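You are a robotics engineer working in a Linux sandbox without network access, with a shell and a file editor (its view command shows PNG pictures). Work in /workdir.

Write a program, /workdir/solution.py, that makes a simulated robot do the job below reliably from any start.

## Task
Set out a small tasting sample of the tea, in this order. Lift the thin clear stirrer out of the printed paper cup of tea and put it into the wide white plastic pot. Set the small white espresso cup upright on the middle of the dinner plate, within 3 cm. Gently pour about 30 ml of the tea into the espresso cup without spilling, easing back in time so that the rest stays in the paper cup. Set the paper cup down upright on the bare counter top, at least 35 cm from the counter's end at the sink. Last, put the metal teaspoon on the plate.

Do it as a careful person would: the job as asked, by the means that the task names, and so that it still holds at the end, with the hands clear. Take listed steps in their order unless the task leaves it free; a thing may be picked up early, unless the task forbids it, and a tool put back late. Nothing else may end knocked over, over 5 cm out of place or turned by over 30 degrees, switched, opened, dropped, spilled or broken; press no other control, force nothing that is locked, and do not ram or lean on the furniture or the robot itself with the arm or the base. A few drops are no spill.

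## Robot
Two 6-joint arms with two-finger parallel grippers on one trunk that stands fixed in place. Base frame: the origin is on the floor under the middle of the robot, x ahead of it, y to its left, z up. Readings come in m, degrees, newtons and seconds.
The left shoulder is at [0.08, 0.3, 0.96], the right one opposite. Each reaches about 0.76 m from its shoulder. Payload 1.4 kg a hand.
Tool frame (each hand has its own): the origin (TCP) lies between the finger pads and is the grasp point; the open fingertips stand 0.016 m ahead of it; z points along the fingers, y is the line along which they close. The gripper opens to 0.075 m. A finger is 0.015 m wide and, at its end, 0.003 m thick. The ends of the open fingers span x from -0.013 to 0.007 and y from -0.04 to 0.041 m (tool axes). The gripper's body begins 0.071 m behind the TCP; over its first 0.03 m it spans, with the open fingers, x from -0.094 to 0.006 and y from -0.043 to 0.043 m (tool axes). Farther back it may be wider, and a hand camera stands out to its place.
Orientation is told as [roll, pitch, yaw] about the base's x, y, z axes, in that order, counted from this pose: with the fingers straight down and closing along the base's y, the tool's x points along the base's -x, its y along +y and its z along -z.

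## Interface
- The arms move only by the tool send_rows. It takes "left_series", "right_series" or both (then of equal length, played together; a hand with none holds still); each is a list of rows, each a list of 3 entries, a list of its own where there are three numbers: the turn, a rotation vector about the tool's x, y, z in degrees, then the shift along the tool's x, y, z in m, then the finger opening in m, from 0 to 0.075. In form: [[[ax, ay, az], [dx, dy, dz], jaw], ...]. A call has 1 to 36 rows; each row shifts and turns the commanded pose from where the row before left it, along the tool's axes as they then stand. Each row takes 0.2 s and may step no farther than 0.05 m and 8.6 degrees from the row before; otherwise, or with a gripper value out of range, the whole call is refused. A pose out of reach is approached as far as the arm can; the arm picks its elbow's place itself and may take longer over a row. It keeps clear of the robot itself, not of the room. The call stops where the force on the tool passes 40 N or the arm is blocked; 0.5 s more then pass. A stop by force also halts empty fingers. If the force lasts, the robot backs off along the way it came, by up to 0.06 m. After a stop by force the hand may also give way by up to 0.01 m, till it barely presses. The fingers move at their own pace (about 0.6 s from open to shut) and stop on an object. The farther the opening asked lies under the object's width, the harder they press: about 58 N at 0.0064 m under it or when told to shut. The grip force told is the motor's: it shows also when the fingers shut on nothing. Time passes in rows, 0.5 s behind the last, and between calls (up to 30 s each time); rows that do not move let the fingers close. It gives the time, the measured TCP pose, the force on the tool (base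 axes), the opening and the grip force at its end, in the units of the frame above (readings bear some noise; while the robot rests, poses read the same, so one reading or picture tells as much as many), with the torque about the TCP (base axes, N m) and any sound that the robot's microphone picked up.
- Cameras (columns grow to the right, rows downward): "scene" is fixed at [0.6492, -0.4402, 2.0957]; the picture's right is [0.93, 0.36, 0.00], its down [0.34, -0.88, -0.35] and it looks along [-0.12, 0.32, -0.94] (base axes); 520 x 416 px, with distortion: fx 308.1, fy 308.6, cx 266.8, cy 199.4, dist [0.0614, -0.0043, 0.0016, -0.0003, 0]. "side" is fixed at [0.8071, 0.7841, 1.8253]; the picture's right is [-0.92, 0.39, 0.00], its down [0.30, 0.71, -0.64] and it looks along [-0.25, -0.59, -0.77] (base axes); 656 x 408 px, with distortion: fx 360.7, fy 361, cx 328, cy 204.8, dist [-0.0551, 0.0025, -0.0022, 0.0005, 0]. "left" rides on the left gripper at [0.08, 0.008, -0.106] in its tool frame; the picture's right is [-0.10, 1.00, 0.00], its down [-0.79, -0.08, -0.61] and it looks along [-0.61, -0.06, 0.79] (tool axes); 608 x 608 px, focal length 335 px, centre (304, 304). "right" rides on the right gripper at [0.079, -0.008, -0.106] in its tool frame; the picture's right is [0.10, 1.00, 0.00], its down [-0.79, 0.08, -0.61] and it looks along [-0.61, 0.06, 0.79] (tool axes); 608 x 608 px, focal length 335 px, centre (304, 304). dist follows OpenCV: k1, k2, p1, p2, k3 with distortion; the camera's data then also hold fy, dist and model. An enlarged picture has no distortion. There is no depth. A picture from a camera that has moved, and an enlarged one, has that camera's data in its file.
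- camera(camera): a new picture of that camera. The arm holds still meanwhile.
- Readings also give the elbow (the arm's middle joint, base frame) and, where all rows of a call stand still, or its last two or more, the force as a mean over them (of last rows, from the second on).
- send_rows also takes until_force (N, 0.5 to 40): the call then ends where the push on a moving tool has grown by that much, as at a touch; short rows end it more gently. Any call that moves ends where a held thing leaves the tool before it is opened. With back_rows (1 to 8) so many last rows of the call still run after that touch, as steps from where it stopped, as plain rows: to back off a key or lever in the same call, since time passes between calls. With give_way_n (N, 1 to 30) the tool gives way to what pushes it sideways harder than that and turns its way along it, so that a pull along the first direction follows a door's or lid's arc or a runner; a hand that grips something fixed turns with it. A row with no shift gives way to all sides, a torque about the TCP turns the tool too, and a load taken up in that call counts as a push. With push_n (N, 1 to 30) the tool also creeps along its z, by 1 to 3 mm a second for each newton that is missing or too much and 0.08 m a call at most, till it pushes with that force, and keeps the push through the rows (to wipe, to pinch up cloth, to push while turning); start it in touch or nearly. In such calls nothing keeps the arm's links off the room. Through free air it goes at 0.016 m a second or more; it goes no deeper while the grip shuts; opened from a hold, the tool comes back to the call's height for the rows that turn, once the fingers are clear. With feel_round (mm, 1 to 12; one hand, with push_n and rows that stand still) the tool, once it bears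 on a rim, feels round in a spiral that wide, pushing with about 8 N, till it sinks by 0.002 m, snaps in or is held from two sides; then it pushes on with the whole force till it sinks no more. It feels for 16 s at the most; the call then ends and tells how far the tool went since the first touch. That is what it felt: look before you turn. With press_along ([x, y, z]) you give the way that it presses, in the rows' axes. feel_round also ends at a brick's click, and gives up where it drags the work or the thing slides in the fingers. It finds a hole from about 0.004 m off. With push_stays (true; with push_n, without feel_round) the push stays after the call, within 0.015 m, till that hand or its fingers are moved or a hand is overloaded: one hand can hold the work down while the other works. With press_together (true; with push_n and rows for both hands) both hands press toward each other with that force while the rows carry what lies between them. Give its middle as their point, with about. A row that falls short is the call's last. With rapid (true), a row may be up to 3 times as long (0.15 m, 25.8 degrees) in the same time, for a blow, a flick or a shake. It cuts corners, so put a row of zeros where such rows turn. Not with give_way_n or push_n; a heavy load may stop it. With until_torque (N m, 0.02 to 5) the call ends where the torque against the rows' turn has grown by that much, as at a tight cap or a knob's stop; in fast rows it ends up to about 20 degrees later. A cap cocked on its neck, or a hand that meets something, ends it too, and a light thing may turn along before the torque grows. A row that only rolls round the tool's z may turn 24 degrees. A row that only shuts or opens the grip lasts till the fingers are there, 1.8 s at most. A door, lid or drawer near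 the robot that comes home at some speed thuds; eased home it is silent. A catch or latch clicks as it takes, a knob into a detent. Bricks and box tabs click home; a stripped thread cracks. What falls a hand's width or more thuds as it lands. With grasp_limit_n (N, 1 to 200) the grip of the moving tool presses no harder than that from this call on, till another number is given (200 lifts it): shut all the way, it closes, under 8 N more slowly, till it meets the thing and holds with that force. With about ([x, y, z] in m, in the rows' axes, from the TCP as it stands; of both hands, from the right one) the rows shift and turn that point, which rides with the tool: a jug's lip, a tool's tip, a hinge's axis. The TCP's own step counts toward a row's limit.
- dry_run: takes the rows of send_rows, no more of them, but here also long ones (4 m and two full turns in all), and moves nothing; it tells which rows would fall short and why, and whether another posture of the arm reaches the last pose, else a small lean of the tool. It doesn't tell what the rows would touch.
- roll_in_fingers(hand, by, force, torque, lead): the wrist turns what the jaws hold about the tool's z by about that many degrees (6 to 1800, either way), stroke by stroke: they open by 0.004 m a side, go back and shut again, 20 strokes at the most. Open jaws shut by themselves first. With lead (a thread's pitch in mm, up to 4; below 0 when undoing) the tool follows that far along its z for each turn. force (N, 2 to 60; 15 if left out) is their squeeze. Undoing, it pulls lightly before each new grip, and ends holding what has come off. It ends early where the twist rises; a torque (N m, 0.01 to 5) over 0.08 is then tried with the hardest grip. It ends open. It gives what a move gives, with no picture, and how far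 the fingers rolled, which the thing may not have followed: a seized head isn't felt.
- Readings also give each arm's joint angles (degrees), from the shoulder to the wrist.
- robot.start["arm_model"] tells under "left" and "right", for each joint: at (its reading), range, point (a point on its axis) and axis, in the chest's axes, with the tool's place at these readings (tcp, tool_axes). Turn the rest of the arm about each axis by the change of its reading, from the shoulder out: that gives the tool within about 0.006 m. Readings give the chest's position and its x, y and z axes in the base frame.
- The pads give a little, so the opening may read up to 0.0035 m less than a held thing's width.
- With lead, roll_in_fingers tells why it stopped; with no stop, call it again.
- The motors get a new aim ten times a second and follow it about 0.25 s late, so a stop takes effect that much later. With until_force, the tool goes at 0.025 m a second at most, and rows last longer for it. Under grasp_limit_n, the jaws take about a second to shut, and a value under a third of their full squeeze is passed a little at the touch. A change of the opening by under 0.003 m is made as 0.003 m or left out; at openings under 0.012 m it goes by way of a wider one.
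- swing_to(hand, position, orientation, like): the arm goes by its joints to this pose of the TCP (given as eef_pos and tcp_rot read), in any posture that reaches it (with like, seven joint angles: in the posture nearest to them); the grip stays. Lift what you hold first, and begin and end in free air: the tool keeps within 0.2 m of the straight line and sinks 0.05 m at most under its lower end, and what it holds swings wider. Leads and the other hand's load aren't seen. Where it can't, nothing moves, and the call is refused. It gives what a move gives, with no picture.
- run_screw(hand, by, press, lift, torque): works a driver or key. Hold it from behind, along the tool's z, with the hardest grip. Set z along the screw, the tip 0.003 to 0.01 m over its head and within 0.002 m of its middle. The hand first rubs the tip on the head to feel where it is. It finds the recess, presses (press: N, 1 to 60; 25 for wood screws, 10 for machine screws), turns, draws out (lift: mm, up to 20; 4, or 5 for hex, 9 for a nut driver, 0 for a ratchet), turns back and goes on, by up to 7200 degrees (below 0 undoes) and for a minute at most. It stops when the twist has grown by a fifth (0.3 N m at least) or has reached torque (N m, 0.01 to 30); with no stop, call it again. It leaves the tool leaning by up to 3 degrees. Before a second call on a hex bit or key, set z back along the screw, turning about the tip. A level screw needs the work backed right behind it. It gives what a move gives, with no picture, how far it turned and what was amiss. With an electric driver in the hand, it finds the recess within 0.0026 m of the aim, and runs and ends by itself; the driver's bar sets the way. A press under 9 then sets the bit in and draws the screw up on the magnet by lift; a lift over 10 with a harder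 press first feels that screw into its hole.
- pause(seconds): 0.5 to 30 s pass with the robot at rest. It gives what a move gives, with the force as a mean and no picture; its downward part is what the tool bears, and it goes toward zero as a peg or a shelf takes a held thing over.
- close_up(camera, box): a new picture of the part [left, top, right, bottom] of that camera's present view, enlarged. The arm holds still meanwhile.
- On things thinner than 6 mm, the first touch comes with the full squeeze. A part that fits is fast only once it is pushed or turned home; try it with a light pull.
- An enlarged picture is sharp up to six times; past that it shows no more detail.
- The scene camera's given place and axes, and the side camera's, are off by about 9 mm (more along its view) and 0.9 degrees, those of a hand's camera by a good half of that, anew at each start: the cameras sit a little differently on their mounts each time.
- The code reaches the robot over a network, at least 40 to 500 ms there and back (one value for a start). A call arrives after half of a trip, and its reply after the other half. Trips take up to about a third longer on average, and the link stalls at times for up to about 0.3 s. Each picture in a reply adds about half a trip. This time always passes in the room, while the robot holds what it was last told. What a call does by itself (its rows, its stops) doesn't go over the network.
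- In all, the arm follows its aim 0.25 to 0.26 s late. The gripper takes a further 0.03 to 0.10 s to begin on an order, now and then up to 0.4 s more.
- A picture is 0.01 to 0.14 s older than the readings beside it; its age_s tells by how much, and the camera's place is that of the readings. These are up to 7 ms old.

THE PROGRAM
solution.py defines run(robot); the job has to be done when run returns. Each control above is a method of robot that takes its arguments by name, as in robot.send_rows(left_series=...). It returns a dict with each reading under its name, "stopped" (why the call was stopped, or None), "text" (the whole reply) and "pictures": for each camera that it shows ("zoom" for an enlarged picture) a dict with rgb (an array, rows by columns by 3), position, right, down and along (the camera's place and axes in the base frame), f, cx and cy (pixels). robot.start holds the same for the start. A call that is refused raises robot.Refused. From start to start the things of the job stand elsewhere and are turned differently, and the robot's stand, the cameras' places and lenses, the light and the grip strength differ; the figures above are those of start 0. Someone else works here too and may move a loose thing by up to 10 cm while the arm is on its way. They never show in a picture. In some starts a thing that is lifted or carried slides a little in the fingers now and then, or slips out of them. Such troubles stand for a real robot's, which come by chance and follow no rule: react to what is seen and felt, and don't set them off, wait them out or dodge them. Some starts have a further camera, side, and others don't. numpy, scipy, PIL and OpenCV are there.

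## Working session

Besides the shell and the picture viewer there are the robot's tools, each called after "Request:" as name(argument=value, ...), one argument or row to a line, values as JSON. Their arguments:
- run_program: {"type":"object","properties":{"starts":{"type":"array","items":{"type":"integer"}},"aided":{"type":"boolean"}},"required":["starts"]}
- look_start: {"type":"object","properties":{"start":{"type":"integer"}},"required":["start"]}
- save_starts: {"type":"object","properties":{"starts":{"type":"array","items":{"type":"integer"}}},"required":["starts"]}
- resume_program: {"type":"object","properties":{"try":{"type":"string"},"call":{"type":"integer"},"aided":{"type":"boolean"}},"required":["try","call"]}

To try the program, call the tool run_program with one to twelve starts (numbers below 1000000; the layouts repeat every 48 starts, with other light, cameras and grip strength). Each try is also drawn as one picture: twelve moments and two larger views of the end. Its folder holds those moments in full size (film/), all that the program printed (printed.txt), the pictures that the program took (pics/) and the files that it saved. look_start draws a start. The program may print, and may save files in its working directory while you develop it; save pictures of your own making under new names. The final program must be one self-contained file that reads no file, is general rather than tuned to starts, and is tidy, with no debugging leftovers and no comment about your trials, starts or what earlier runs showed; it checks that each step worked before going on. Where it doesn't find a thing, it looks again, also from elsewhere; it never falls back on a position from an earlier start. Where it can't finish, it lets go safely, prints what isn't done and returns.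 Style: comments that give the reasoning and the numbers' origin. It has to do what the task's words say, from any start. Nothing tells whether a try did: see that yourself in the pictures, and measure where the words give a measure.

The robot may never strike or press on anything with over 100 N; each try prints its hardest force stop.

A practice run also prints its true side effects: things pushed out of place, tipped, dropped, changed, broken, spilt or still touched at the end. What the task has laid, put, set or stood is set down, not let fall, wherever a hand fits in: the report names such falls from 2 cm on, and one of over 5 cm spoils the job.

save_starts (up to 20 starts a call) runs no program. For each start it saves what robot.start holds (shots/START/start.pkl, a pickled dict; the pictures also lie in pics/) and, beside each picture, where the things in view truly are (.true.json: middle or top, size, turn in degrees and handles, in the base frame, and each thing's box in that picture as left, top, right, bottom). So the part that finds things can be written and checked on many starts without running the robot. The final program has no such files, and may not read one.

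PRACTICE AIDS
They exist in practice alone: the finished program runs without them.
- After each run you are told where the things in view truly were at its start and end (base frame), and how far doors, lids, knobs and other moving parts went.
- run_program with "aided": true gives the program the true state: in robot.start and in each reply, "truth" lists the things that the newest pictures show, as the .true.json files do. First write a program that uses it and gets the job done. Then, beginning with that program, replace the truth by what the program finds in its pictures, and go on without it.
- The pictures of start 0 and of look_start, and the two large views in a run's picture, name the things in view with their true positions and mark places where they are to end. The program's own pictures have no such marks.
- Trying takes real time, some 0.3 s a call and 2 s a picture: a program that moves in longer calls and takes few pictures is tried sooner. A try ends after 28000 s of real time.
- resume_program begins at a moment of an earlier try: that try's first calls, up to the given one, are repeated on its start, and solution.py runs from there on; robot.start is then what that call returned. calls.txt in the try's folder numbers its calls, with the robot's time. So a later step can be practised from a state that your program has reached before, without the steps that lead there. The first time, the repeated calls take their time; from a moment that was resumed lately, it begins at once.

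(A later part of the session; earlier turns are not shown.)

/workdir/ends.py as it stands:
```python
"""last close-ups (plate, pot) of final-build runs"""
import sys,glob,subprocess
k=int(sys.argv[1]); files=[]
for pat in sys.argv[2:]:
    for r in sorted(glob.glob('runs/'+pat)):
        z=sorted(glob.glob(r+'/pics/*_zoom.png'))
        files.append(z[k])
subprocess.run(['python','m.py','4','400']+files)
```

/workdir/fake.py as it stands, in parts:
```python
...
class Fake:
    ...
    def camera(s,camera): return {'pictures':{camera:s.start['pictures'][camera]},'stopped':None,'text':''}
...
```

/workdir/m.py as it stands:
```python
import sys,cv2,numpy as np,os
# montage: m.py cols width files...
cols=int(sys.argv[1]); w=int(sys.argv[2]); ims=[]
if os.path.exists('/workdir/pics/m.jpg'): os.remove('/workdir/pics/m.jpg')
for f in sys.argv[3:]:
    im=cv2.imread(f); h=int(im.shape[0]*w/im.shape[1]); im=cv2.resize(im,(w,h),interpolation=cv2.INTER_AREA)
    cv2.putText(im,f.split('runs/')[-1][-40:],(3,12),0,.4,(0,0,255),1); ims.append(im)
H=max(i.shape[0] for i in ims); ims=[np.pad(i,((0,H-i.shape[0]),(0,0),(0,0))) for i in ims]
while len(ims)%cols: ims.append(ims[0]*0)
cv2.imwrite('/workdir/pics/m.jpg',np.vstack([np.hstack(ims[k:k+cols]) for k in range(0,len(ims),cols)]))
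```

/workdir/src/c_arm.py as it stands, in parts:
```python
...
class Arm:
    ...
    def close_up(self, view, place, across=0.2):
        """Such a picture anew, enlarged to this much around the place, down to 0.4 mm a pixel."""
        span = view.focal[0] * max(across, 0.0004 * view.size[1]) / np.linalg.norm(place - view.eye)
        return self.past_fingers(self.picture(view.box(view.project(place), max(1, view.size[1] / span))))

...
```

View /workdir/pics/m.jpg

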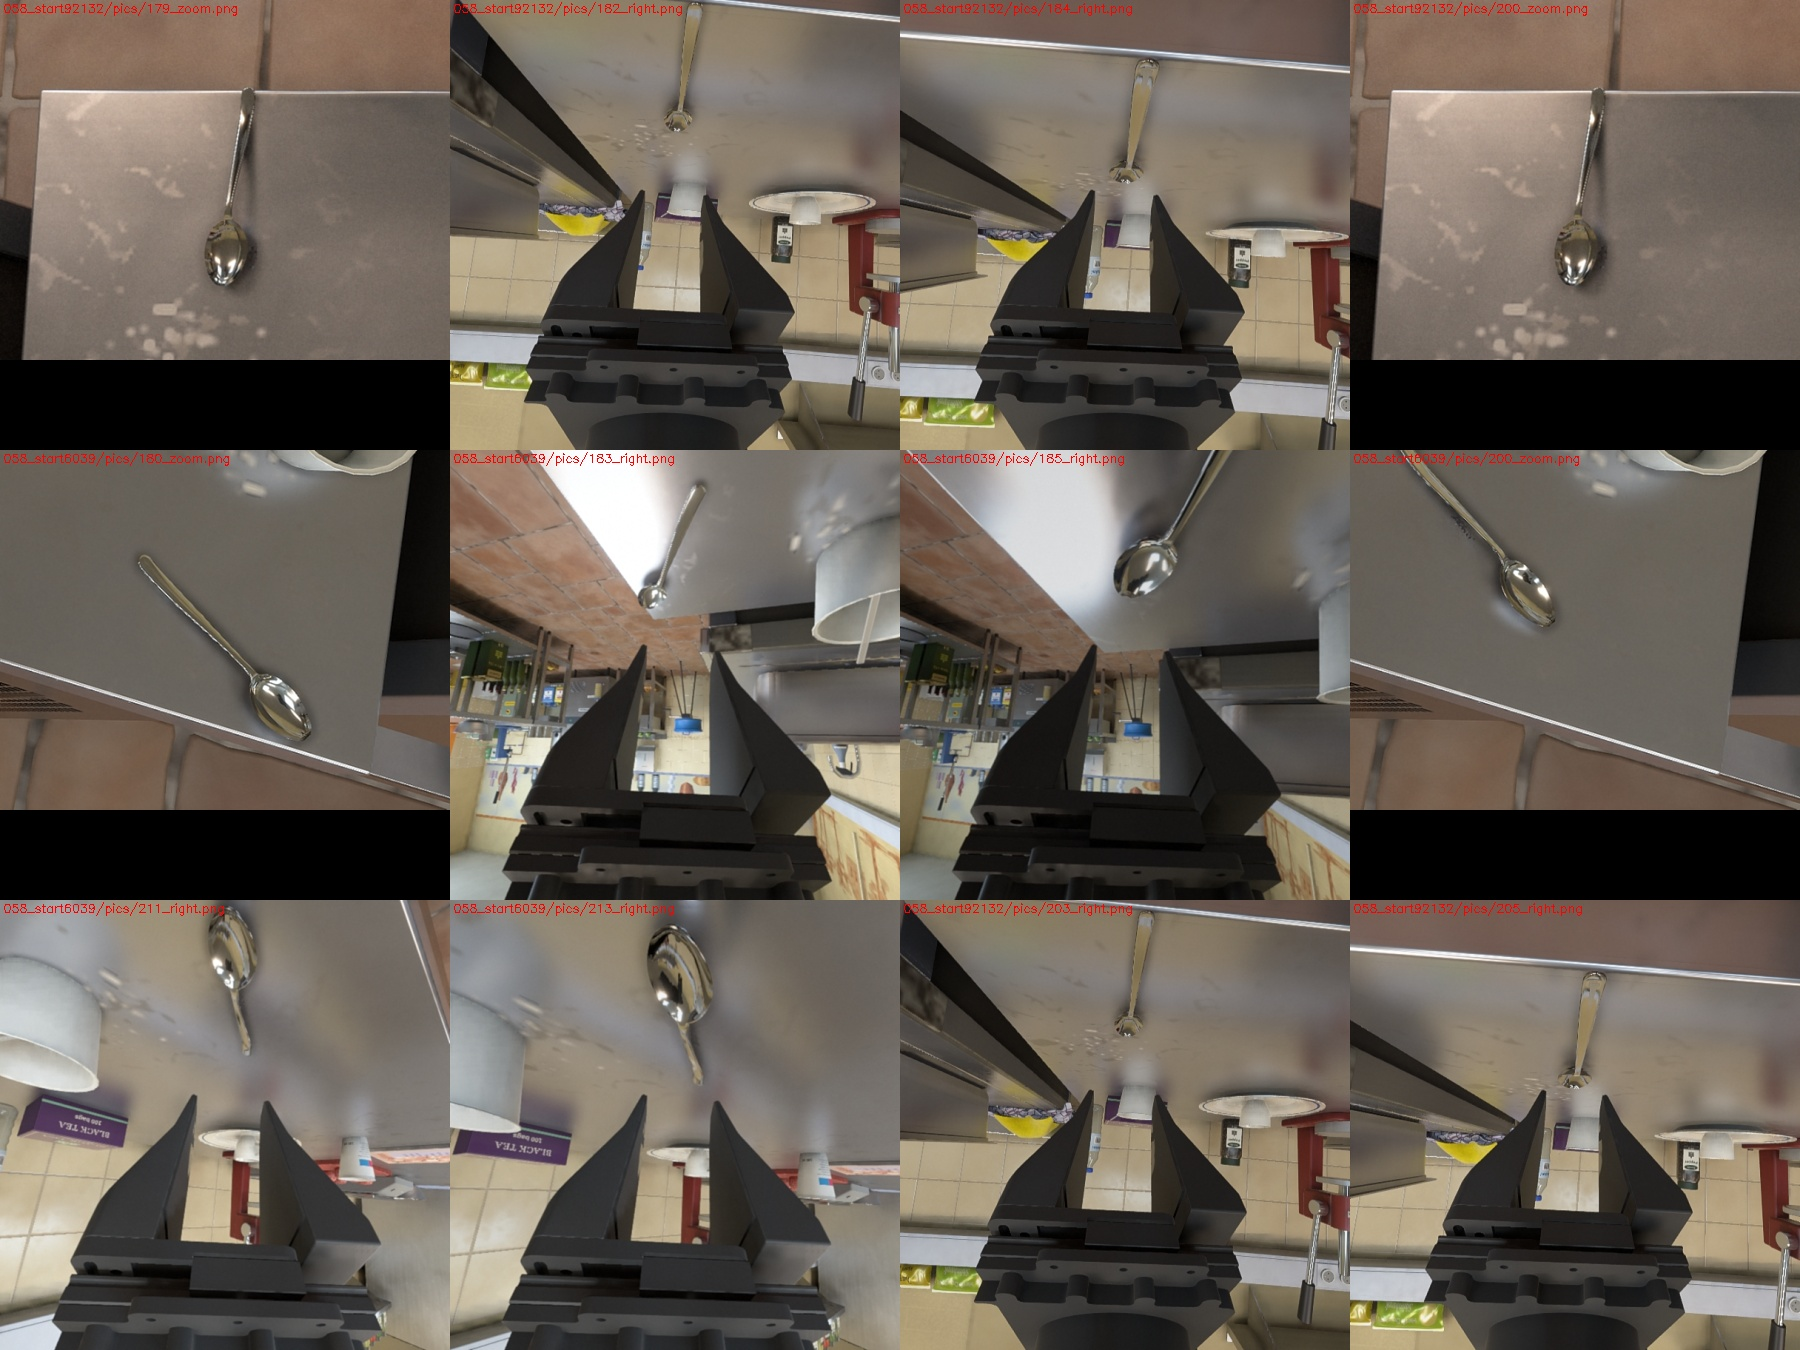

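```bash
cd /workdir && cat > w5.py <<'E'
import glob,re,numpy as np
np.set_printoptions(suppress=True,linewidth=200,precision=1)
R=[]
for f in sorted(glob.glob('runs/0[3-5]*/trace.txt')):
    L=[l for l in open(f).read().split('\n')]
    rows=[]
    for l in L:
        m=re.match(r'(\d+) t=\S+ (\w) (\d+) \[([^\]]*)\] \[([^\]]*)\] F \[([^\]]*)\] w (\S+) (\S+)(.*)',l)
        if m: rows.append((int(m[1]),int(m[3]),np.array(m[4].split(),float),np.array(m[6].split(','),float),float(m[7]),m[9].strip()))
    for k in range(4,len(rows)):
        a,b=rows[k-1],rows[k]
        if b[1]==1 and .028<a[4]<.04 and b[4]<.02 and a[2][2]<.88:
            j=k-1
            while rows[j][1]<=3: j-=1
            R.append((np.linalg.norm(a[3]),np.linalg.norm(b[3]),k-1-j,f[5:-10],[round(1000*(r[2][2]-.85),1) for r in rows[j:k+1]],[r[3][2] for r in rows[j:k+1]],b[5][:30]))
A=np.array([r[:3] for r in R]); print(len(R)); print(np.percentile(A,[5,25,50,75,95,100],axis=0))
for r in sorted(R,key=lambda r:-max(r[:2]))[:8]+R[-8:]: print(round(r[0]),round(r[1]),*r[2:])
E
python w5.py | sed 's/np.float64//g; s/[()]//g'
```

```text
45
[[ 3.   2.2  1. ]
 [ 4.2  3.2  2. ]
 [ 5.8  3.9  2. ]
 [ 7.9  5.2  2. ]
 [10.5  7.2  3. ]
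 [13.7 11.   4. ]]
14 7 3 036_start215 [20.4, 20.2, 19.8, 19.4, 19.4] [3.5, 4.3, 7.9, 11.0, 6.1] 
12 11 3 052_start292 [21.7, 21.5, 21.2, 20.9, 20.4] [4.8, 6.6, 8.3, 12.1, 10.0] 
11 9 3 049_start292 [21.0, 20.8, 20.6, 20.2, 19.8] [5.4, 6.8, 8.1, 10.2, 6.4] 
10 5 2 036_start227 [20.7, 18.1, 17.6, 17.7] [2.3, 6.0, 9.3, 4.9] 
9 4 2 036_start189 [20.4, 18.5, 18.2, 18.2] [2.0, 6.6, 8.9, 3.7] 
9 7 2 035_start188 [20.7, 19.0, 18.5, 18.5] [2.1, 4.6, 8.8, 6.1] 
9 4 2 036_start232 [21.8, 19.6, 19.6, 19.0] [0.3, 3.9, 4.7, 3.5] 
9 6 2 049_start288 [20.8, 18.9, 18.3, 18.1] [2.4, 6.0, 7.6, 4.9] 
7 3 2 052_start288 [20.3, 18.0, 18.0, 17.8] [1.7, 3.0, 5.8, 2.2] 
12 11 3 052_start292 [21.7, 21.5, 21.2, 20.9, 20.4] [4.8, 6.6, 8.3, 12.1, 10.0] 
3 4 3 052_start292 [22.9, 20.6, 18.5, 18.9, 18.9] [2.0, 1.9, 0.1, 0.9, 1.7] 
3 3 2 052_start329 [21.5, 17.8, 18.0, 17.5] [3.2, 2.0, 1.5, 2.2] 
5 4 2 052_start349 [19.4, 17.7, 17.5, 16.7] [2.1, 4.3, 4.1, 3.6] 
6 4 1 052_start39 [19.4, 18.2, 17.8] [1.4, 5.5, 3.5] 
4 3 1 052_start397 [17.5, 16.8, 16.8] [1.5, 3.7, 2.7] 
4 4 1 052_start445 [17.8, 16.7, 16.8] [1.3, 3.8, 3.7] 
```

```bash
cd /workdir && d=runs/058_start6039/pics; python m.py 4 450 $d/126_right.png $d/129_right.png $d/131_right.png $d/139_zoom.png $d/143_zoom.png $d/148_right.png $d/150_right.png $d/157_zoom.png $d/162_zoom.png $d/166_right.png $(ls runs/058_start76909/pics/*zoom.png | tail -3 | head -2)
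```

```text
(no output)
```

View /workdir/pics/m.jpg

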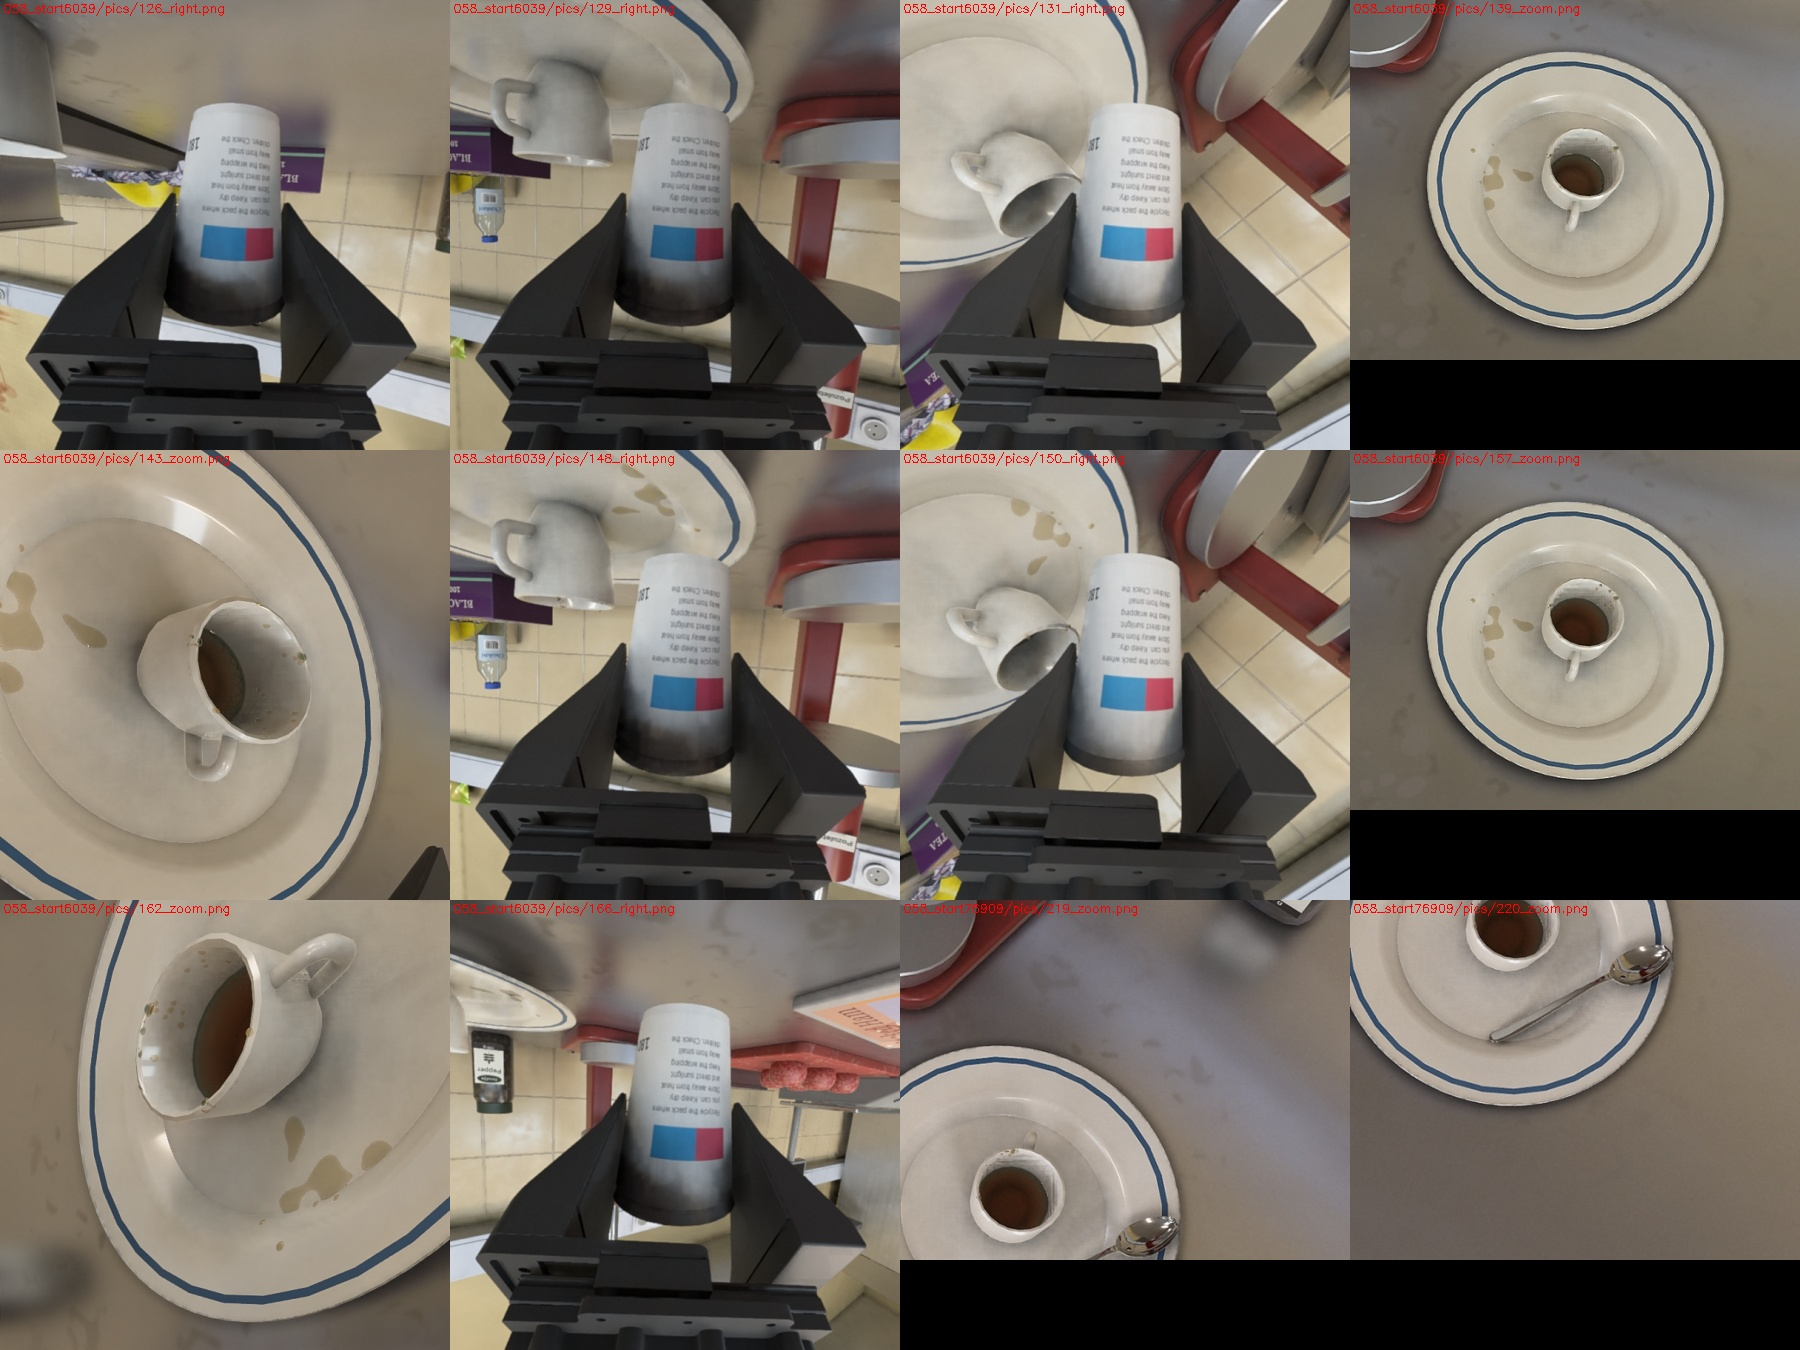

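```bash
cd /workdir; grep -l -i "spil" runs/*/printed.txt | head
```

```text
(no output)
```

```bash
cd /workdir && cat lv.py; python lv.py '049_*'; python lv.py '052_*'; sed -n '108,140p' runs/058_start6039/calls.txt | tr '\n' ';'
```

```text
"""tea levels in a final-build run, from the scene camera's close-ups"""
import sys,glob,json,re,numpy as np,cv2
import solution as S
def load(f):
    d=json.load(open(f[:-3]+'json')); d['rgb']=cv2.imread(f)[:,:,::-1].copy(); return S.View(d)
for r in sorted(glob.glob('runs/'+sys.argv[1])):
    eye=np.array(json.load(open(r+'/pics/000_scene.json'))['position']); out=[]
    corr=None
    for f in sorted(glob.glob(r+'/pics/*_zoom.png')):
        v=load(f)
        if np.linalg.norm(v.eye-eye)>.01: continue
        mid=v.on_level(v.size/2-.5,S.COUNTER+.03)
        if corr is None:
            o=S.Overhead.__new__(S.Overhead); o.correction=None; o.close_up=lambda *a:v
            o.gauge(S.Plate(),S.rigid(place=[*mid[:2],S.COUNTER])); corr=o.correction
            if corr is None: continue
        v=v.moved(corr); mid=v.on_level(v.size/2-.5,S.COUNTER+.03)
        for T,z in ((S.PaperCup,0),(S.EspressoCup,.005)):
            t=T(); s,t.pose=t.examine(v,S.rigid(place=[*mid[:2],S.COUNTER+z]))
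            if s>.7:
                l=S.tea_level(v,t)
                if l: out.append(f'{t.name[0]}{f[-12:-9]}:{t.holds(l):.0f}')
    print(r[5:],' '.join(out),'|',open(r+'/printed.txt').read().strip().splitlines()[-1][-8:])
049_start288 p092:70 e129:8 e130:8 e148:35 e149:35 e166:35 p168:33 e169:35 e197:35 p199:33 e200:35 | s 34 ml.
049_start291 e125:13 e126:13 e144:29 e145:29 e160:29 p162:41 e163:30 e192:29 p194:41 e195:30 | s 29 ml.
049_start292 p014:73 p061:71 p096:71 e137:17 e155:29 e156:29 e172:29 p174:44 e175:29 e186:29 p188:44 e189:29 e219:30 p221:44 e222:29 e254:29 p256:44 e257:29 | s 28 ml.
049_start295 p015:71 p057:68 p094:68 e128:22 e129:22 e146:32 e147:32 e164:32 e167:32 e194:32 e198:32 | s 32 ml.
049_start300 p015:71 p059:70 p093:70 e127:20 e128:20 e145:30 e146:30 e163:30 p165:40 e166:30 e194:30 p196:40 e197:30 | s 30 ml.
049_start307 p014:66 e132:18 e133:18 e150:29 e151:29 e167:29 e170:29 e195:29 p197:43 e198:29 e227:29 p229:38 e230:29 | s 29 ml.
049_start316 p014:71 p060:68 p095:69 e129:14 e130:13 e147:30 e148:30 e164:31 p166:43 e167:30 e194:31 p197:44 e198:30 e229:31 p231:44 e232:30 | s 30 ml.
049_start320 e134:19 e152:29 e171:30 e206:30 | s 28 ml.
049_start324 p057:72 p101:72 e141:17 e142:18 e159:26 e160:27 e177:27 p179:40 e180:27 e212:27 p214:39 e215:27 | s 28 ml.
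049_start326 p014:71 p056:72 p075:71 p110:69 e147:20 e164:31 e165:31 e183:31 p185:36 e186:31 e217:31 e220:31 | s 31 ml.
049_start328 p015:67 p059:66 p092:66 e126:18 e127:19 e144:31 e145:32 e160:31 p162:41 e164:32 e193:31 p195:41 e196:32 | s 32 ml.
049_start329 p015:72 p058:70 p083:70 p116:70 e148:21 e149:21 e166:27 e167:27 e184:27 p186:44 e187:27 e215:27 p217:44 e218:27 | s 26 ml.
052_start10 p015:75 p056:73 p073:73 p099:73 p130:73 e162:13 e163:13 e179:30 e180:30 e197:27 p199:43 e200:27 e227:30 e230:30 | s 31 ml.
052_start189 p014:72 p055:70 p091:70 e127:15 e128:15 e145:28 e146:28 e163:28 p165:40 e166:28 e192:28 p194:41 e195:28 | s 28 ml.
052_start211 p014:73 p060:71 p086:71 p118:71 e153:12 e169:31 e170:30 e187:31 p189:42 e190:30 e207:31 p209:42 e210:30 e243:31 p245:42 e246:30 | s 29 ml.
052_start288 p058:75 p090:73 e124:12 e125:12 e144:32 e145:33 e162:33 p165:35 e166:33 e193:33 p195:35 e196:34 | s 33 ml.
052_start292 p014:73 p061:71 p096:71 e135:17 e152:30 e153:30 e170:30 e173:30 e196:30 e199:30 e229:30 e232:30 | s 29 ml.
052_start329 p015:71 p059:69 p094:69 e127:16 e128:16 e146:34 e147:34 e165:34 p167:36 e168:34 e195:34 p197:36 e198:34 | s 34 ml.
052_start349 p015:71 p057:70 p091:70 e127:12 e128:13 e145:24 e146:25 e163:27 e164:28 e181:27 p183:37 e184:27 e193:27 p195:37 e196:27 e230:27 p232:34 e233:28 | s 28 ml.
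052_start39 p014:72 p067:67 p102:64 e137:10 e138:10 e157:23 e158:23 e173:23 p175:39 e176:23 e192:34 e193:23 e210:22 p212:38 e213:22 e251:23 p253:38 e254:24 | s 27 ml.
052_start397 p016:72 p059:70 p095:70 e129:14 e130:14 e147:31 e148:31 e167:31 p169:37 e170:31 e197:32 p199:38 e200:31 | s 31 ml.
052_start445 p014:70 p057:68 p094:68 e146:31 e147:31 e164:32 p166:42 e167:31 e192:31 p194:41 e195:31 | s 30 ml.
108 128.6 s camera;109 134.8 s send_rows;110 135.0 s camera;111 139.7 s send_rows;112 139.7 s camera;113 141.6 s send_rows;114 143.8 s send_rows;115 145.8 s send_rows;116 149.4 s send_rows;117 153.2 s send_rows;118 153.2 s close_up;119 153.4 s close_up;120 160.5 s send_rows;121 160.6 s camera;122 161.4 s close_up;123 168.0 s send_rows;124 171.8 s send_rows;125 171.9 s camera;126 176.9 s send_rows;127 177.0 s camera;128 179.0 s send_rows;129 181.2 s send_rows;130 183.2 s send_rows;131 187.1 s send_rows;132 190.8 s send_rows;133 190.9 s close_up;134 191.2 s close_up;135 197.9 s send_rows;136 198.0 s camera;137 198.3 s close_up;138 204.4 s send_rows;139 208.5 s send_rows;140 208.6 s camera;
```

```bash
cd /workdir && cat > solution.py <<'E'
def run(robot):
    print(robot.start["stopped"]); print(robot.start["text"])
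    robot.camera(camera="right")
    robot.close_up(camera="right", box=[204, 160, 404, 360])
E
```

```text
(no output)
```

Request:
resume_program(
  try="058_start92132",
  call=163,
)

```text
start 92132: the program ran to its end; ended at 233 s after 2 calls; force stops 1, the hardest at 40 N; side effects: none; picture: runs/059_start92132/film.png
truly, at the start (base frame, m): drink stirrer middle [0.559, -0.405, 0.907], turned -92.0 degrees; deli pot middle [0.717, -0.422, 0.881], turned -104.0 degrees; espresso cup middle [0.429, -0.103, 0.878], turned 67.0 degrees; dinner plate middle [0.707, -0.165, 0.862], turned -163.0 degrees; paper cup middle [0.55, -0.398, 0.894], turned -90.0 degrees; cooled counter top top [0.71, 0.65, 0.85], turned -90.0 degrees; teaspoon middle [0.369, -0.454, 0.857], turned -3.0 degrees; ham pack middle [0.43, 0.25, 0.855], turned -90.0 degrees; cooled counter defrost button middle [0.322, -0.441, 0.678], slid to -0.0 (shut 0.0, open 0.004); mince portion middle [0.66, 0.37, 0.889], turned 56.0 degrees; cooled counter standby button middle [0.322, -0.441, 0.663], slid to -0.0 (shut 0.0, open 0.004); mince portion middle [0.66, 0.47, 0.889], turned 67.0 degrees; prep board middle [0.71, 0.47, 0.859], turned -88.0 degrees; mince portion middle [0.66, 0.57, 0.889], turned -174.0 degrees; mince portion middle [0.76, 0.47, 0.889], turned -101.0 degrees; deep steel pan middle [0.592, -0.818, 0.94], turned -1.0 degrees
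truly, at the end (base frame, m): drink stirrer middle [0.715, -0.435, 0.89], turned 171.0 degrees; deli pot middle [0.717, -0.422, 0.881], turned -104.0 degrees; espresso cup middle [0.713, -0.161, 0.883], turned 34.0 degrees; dinner plate middle [0.707, -0.165, 0.862], turned -163.0 degrees; paper cup middle [0.506, -0.034, 0.894], turned -52.0 degrees; cooled counter top top [0.71, 0.65, 0.85], turned -90.0 degrees; teaspoon middle [0.369, -0.454, 0.857], turned -3.0 degrees; deep steel pan middle [0.592, -0.818, 0.94], turned -1.0 degrees; condenser panel middle [0.339, -0.38, 0.437], turned to 0.0 degrees (shut 0.0, open 95.0)
truly, parts that move: cooled counter defrost button slides from 0 (shut) to 4 (open) mm: -0 at the start, -0 to -0 on the way, -0 at the end; cooled counter standby button slides from 0 (shut) to 4 (open) mm: -0 at the start, -0 to -0 on the way, -0 at the end; burger press ram slides from 0 (shut) to 97 (open) mm: -0 at the start, -0 to -0 on the way, -0 at the end; burger press lever turns from 0 (shut) to 92 (open) degrees: -0 at the start, -0 to -0 on the way, -0 at the end; condenser panel turns from 0 (shut) to 95 (open) degrees: 0 at the start, 0 to 0 on the way, 0 at the end
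stopped in row 1 (right hand): the force on the tool passed its limit at 40 N (the readings are from after the stop); the commanded pose is now the measured one
time_s: 233.1
left_eef_pos: [0.1754, 0.614, 1.0818]
left_tcp_rot: [1.0, -24.6, 67.1]
left_contact_force: [-0.5, 0.5, -0.9]
left_mean force: [0.23, 0.47, 0.36]
left_ft_torque: [-0.03, -0.03, 0.0]
left_gripper_width: 0.0749
left_gripper_force: 0.0
left_joint angles: [-69.5, 4.6, 0.0, 76.9, 73.9, 90.0, -2.2]
left_elbow: [0.074, 0.3389, 1.2229]
right_eef_pos: [0.3643, -0.4564, 0.8645]
right_tcp_rot: [3.7, -47.8, -6.2]
right_contact_force: [-0.3, 0.3, 0.4]
right_mean force: [-12.21, 2.44, 16.71]
right_ft_torque: [-0.03, 0.08, -0.03]
right_gripper_width: 0.0205
right_gripper_force: 0.1
right_joint angles: [-36.7, -0.4, 0.0, 143.6, -5.2, 64.5, -22.2]
right_elbow: [0.075, -0.311, 1.2241]
right joints allow a turn about the tool's z of: [150.0, -100.0]
chest position: [-0.0, -0.0002, 0.9601]
chest axes: [[1.0, 0.0, 0.0], [0.0, 1.0, 0.0], [0.0, 0.0, 1.0]]
stops so far: 1, the hardest at 40 N
stopped in row 1 (right hand): the force on the tool passed its limit at 40 N (the readings are from after the stop); the commanded pose is now the measured one
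```

```bash
cd /workdir && cp final_055.py solution.py; ls -d runs/059*; ls runs/059*/pics
```

```text
runs/059_start92132
194_right.json
194_right.png
195_zoom.json
195_zoom.png
```

```bash
cd /workdir && python m.py 3 600 runs/059_start92132/pics/194_right.png runs/059_start92132/pics/195_zoom.png $(ls runs/059_start92132/film/*.png | tail -1); ls runs/059_start92132/film
```

```text
00_0s.png
01_19s.png
02_32s.png
03_49s.png
04_72s.png
05_88s.png
06_102s.png
07_125s.png
08_148s.png
09_175s.png
10_201s.png
11_233s.png
```

View /workdir/pics/m.jpg

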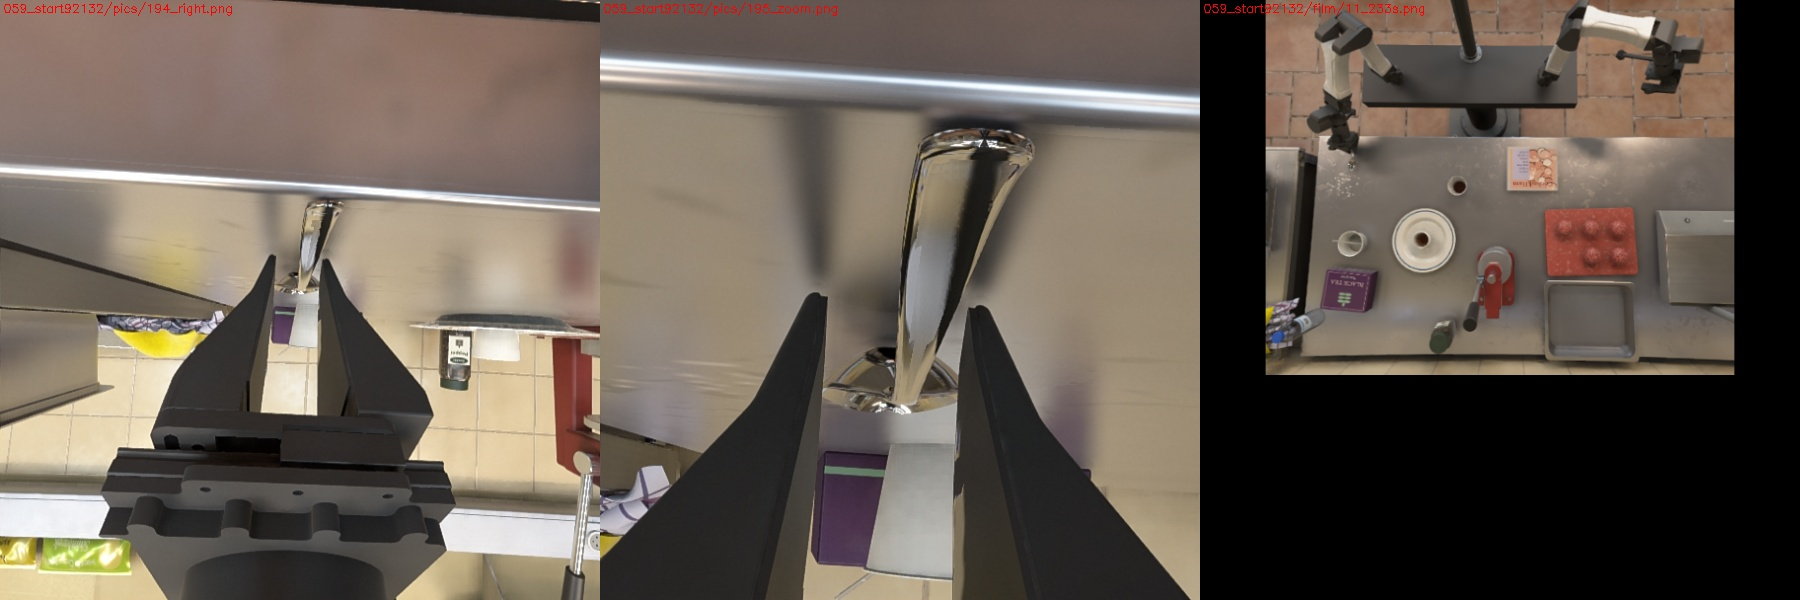

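```bash
cd /workdir && cat > w6.py <<'E'
import glob,re,numpy as np
R=[]
for f in sorted(glob.glob('runs/0[2-5]*/trace.txt')):
    if f<'runs/025': continue
    rows=[]
    for l in open(f):
        m=re.match(r'(\d+) t=\S+ (\w) (\d+) \[([^\]]*)\] \[([^\]]*)\] F \[([^\]]*)\] w (\S+) (\S+)(.*)',l)
        if m: rows.append((int(m[1]),int(m[3]),np.array(m[4].split(),float),np.array(m[6].split(','),float),float(m[7]),m[2]))
    for k in range(4,len(rows)):
        a,b=rows[k-1],rows[k]
        if b[1]==1 and abs(b[4]-a[4])>.004 and a[2][2]<.925 and a[1]<=3 and a[0]==b[0]-1:
            j=k-1
            while rows[j][1]<=3 and rows[j-1][0]==rows[j][0]-1: j-=1
            seq=rows[j:k]; z=np.array([r[2][2] for r in seq])*1000; F=np.array([r[3][2] for r in seq])
            rad=np.hypot(a[2][0]-.08,a[2][1]-(.3 if a[5]=='l' else -.3))
            R.append((f[5:-10],a[0],round(rad,2),round(a[4],3),(z-z[-1]).round(1).tolist(),F.tolist(),[round(float(np.linalg.norm(r[3]))) for r in seq]))
print(len(R))
free=[(F[i],r) for r in R for z,F in [r[4:6]] for i in range(1,len(z)) if z[i]>2]
print('Fz while still over 2 mm up:',np.percentile([x for x,_ in free],[50,90,99,100]).round(1))
for x,r in sorted(free,key=lambda t:-t[0])[:6]: print(x,r)
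print('hardest ends',np.percentile([r[6][-1] for r in R],[50,90,99,100]))
for r in sorted(R,key=lambda r:-r[5][-1])[:10]: print(r)
E
python w6.py | sed 's/np.float64//g'
```

```text
354
Fz while still over 2 mm up: [1.7 2.6 3.2 3.3]
3.3 ('027_start33', 147, (0.34), 0.035, [5.7, 3.8, 0.3, 0.0], [2.5, 3.3, 1.1, 5.6], [3, 3, 1, 6])
3.2 ('052_start39', 211, (0.65), 0.006, [14.8, 11.3, 7.5, 5.3, 3.4, 0.2, 0.0], [3.1, 1.7, 2.2, 2.3, 3.2, 1.5, 2.8], [3, 2, 3, 3, 4, 7, 3])
3.1 ('049_start326', 169, (0.52), 0.035, [5.7, 3.8, 1.5, -0.1, 0.0], [2.0, 3.1, 2.1, 3.3, 3.4], [2, 3, 2, 3, 4])
3.0 ('052_start211', 170, (0.46), 0.0, [4.8, 3.1, 3.2, 0.0], [1.7, 3.0, 2.1, 1.2], [2, 4, 2, 1])
2.7 ('026_start129', 185, (0.62), 0.005, [10.7, 3.1, 0.6, 0.0], [0.5, 2.7, 3.3, 3.5], [10, 3, 4, 4])
2.7 ('036_start196', 188, (0.67), 0.006, [8.9, 6.1, 2.1, 0.0, 0.0], [1.0, 2.7, 2.6, 2.2, 2.2], [6, 4, 4, 4, 2])
hardest ends [ 3.    7.   12.47 15.  ]
('052_start292', 153, (0.37), 0.035, [0.8, 0.6, 0.3, 0.0], [4.8, 6.6, 8.3, 12.1], [5, 8, 9, 12])
('036_start215', 146, (0.41), 0.033, [1.0, 0.8, 0.4, 0.0], [3.5, 4.3, 7.9, 11.0], [5, 5, 10, 14])
('049_start292', 173, (0.46), 0.033, [0.8, 0.6, 0.4, 0.0], [5.4, 6.8, 8.1, 10.2], [6, 7, 8, 11])
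('036_start227', 143, (0.37), 0.034, [3.1, 0.5, 0.0], [2.3, 6.0, 9.3], [3, 6, 10])
('036_start189', 160, (0.35), 0.033, [2.2, 0.3, 0.0], [2.0, 6.6, 8.9], [2, 7, 9])
('035_start188', 144, (0.38), 0.033, [2.2, 0.5, 0.0], [2.1, 4.6, 8.8], [3, 5, 9])
('026_start129', 175, (0.4), 0.035, [0.3, 0.0], [4.2, 8.6], [5, 9])
('026_start123', 211, (0.41), 0.033, [2.1, 0.3, 0.0], [2.1, 3.7, 7.9], [3, 4, 8])
('035_start221', 144, (0.36), 0.033, [0.5, 0.0], [2.6, 7.7], [3, 8])
('049_start288', 148, (0.44), 0.033, [2.5, 0.6, 0.0], [2.4, 6.0, 7.6], [3, 6, 9])
```

```bash
cd /workdir && cmp solution.py final_055.py && echo same && wc -l solution.py && python ends.py -4 '058_*' && ls pics/m.jpg && grep -n "def touch_down" -A 60 src/c_arm.py
```

```text
same
2041 solution.py
pics/m.jpg
253:    def touch_down(self, goal):
254-        """Comes down on the goal and feels for the surface: there the tool stops following its command."""
255-        self.slide(goal, 0.04)
256-        heights = [self.pose[2, 3]]
257-        for _ in range(8):
258-            self.slide(shifted(self.pose, -0.004 * UP), keep_lag=True)
259-            heights.append(self.pose[2, 3])
260-            # Friction alone can swallow a step or two, so a stall well above the goal has to last.
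261-            steps = 1 if heights[-1] < goal[2, 3] + 0.003 else 3
262-            if len(heights) > steps and heights[-1 - steps] - heights[-1] < 0.0015 * steps:
263-                return
264-        raise Trouble(f"the {self.side} hand finds nothing under it")
265-
266-    def settle(self, goal, within=0.002, tries=3):
267-        """Works the command against the joints' friction till the tool is at the goal."""
268-        for _ in range(tries):
269-            if shift_between(self.pose, goal) < within and turn_between(self.pose, goal) < 1.4:
270-                return
271-            self.slide(goal, keep_lag=True)
272-
273-    def set_jaw(self, opening, **options):
274-        self.jaw = float(opening)
275-        self.send(self.command[None], **options)
276-        return self.told("gripper_width")
277-
278-    def holding(self):
279-        """Whether the fingers still feel their load. The robot may report it lost when the grip has
280-        merely slackened, so that is no reason to open them."""
281-        low, high = self.load.widths
282-        return low < self.told("gripper_width") < high and self.told("gripper_force") > 3
283-
284-    def firm_up(self):
285-        """A yielding cup that has slid sits narrower between the pads and presses less.
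286-        The jaws' least step, 3 mm, wins back 4 N; two such steps will not dent it."""
287-        if self.load.give and self.told("gripper_force") < 10.5 and self.jaw > self.load.shut - 0.005:
288-            self.set_jaw(self.jaw - 0.0032)
289-
290-    # -- looking
291-
292-    def picture(self, box=None):
293-        """A picture of the hand's camera, or a part of it enlarged, told in the tool's frame."""
294-        if box is None:
295-            view = View(self.cell.call("camera", camera=self.side)["pictures"][self.side])
296-            # It comes without readings, while a stretched arm may sway on by 5 mm. Its camera tells where the hand is.
297-            now = view.pose @ np.linalg.inv(self.camera)
298-            angles = Rotation.from_matrix(now[:3, :3] @ FINGERS_DOWN).as_euler("xyz", degrees=True)
299-            self.cell.readings = {**self.cell.readings,
300-                                  f"{self.side}_eef_pos": now[:3, 3], f"{self.side}_tcp_rot": angles}
301-        else:
302-            view = View(self.cell.call("close_up", camera=self.side, box=box)["pictures"]["zoom"])
303-        view = view.moved(np.linalg.inv(self.reading()))
304-        if self.mount is None:
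305-            self.mount = self.measure_mount(view)
306-        return view.moved(self.mount).without(PALM)
307-
308-    def past_fingers(self, view):
309-        """Such a picture told in the map, with the fingers and their load masked."""
310-        hulls = list(both_fingers(np.vstack([FINGER_EDGE, FINGER_BASE]), self.told("gripper_width")))
311-        if self.load is not None:
312-            hulls.append(carry(self.grip, self.load.hull))
313-        return view.without(*hulls).moved(self.pose)
```

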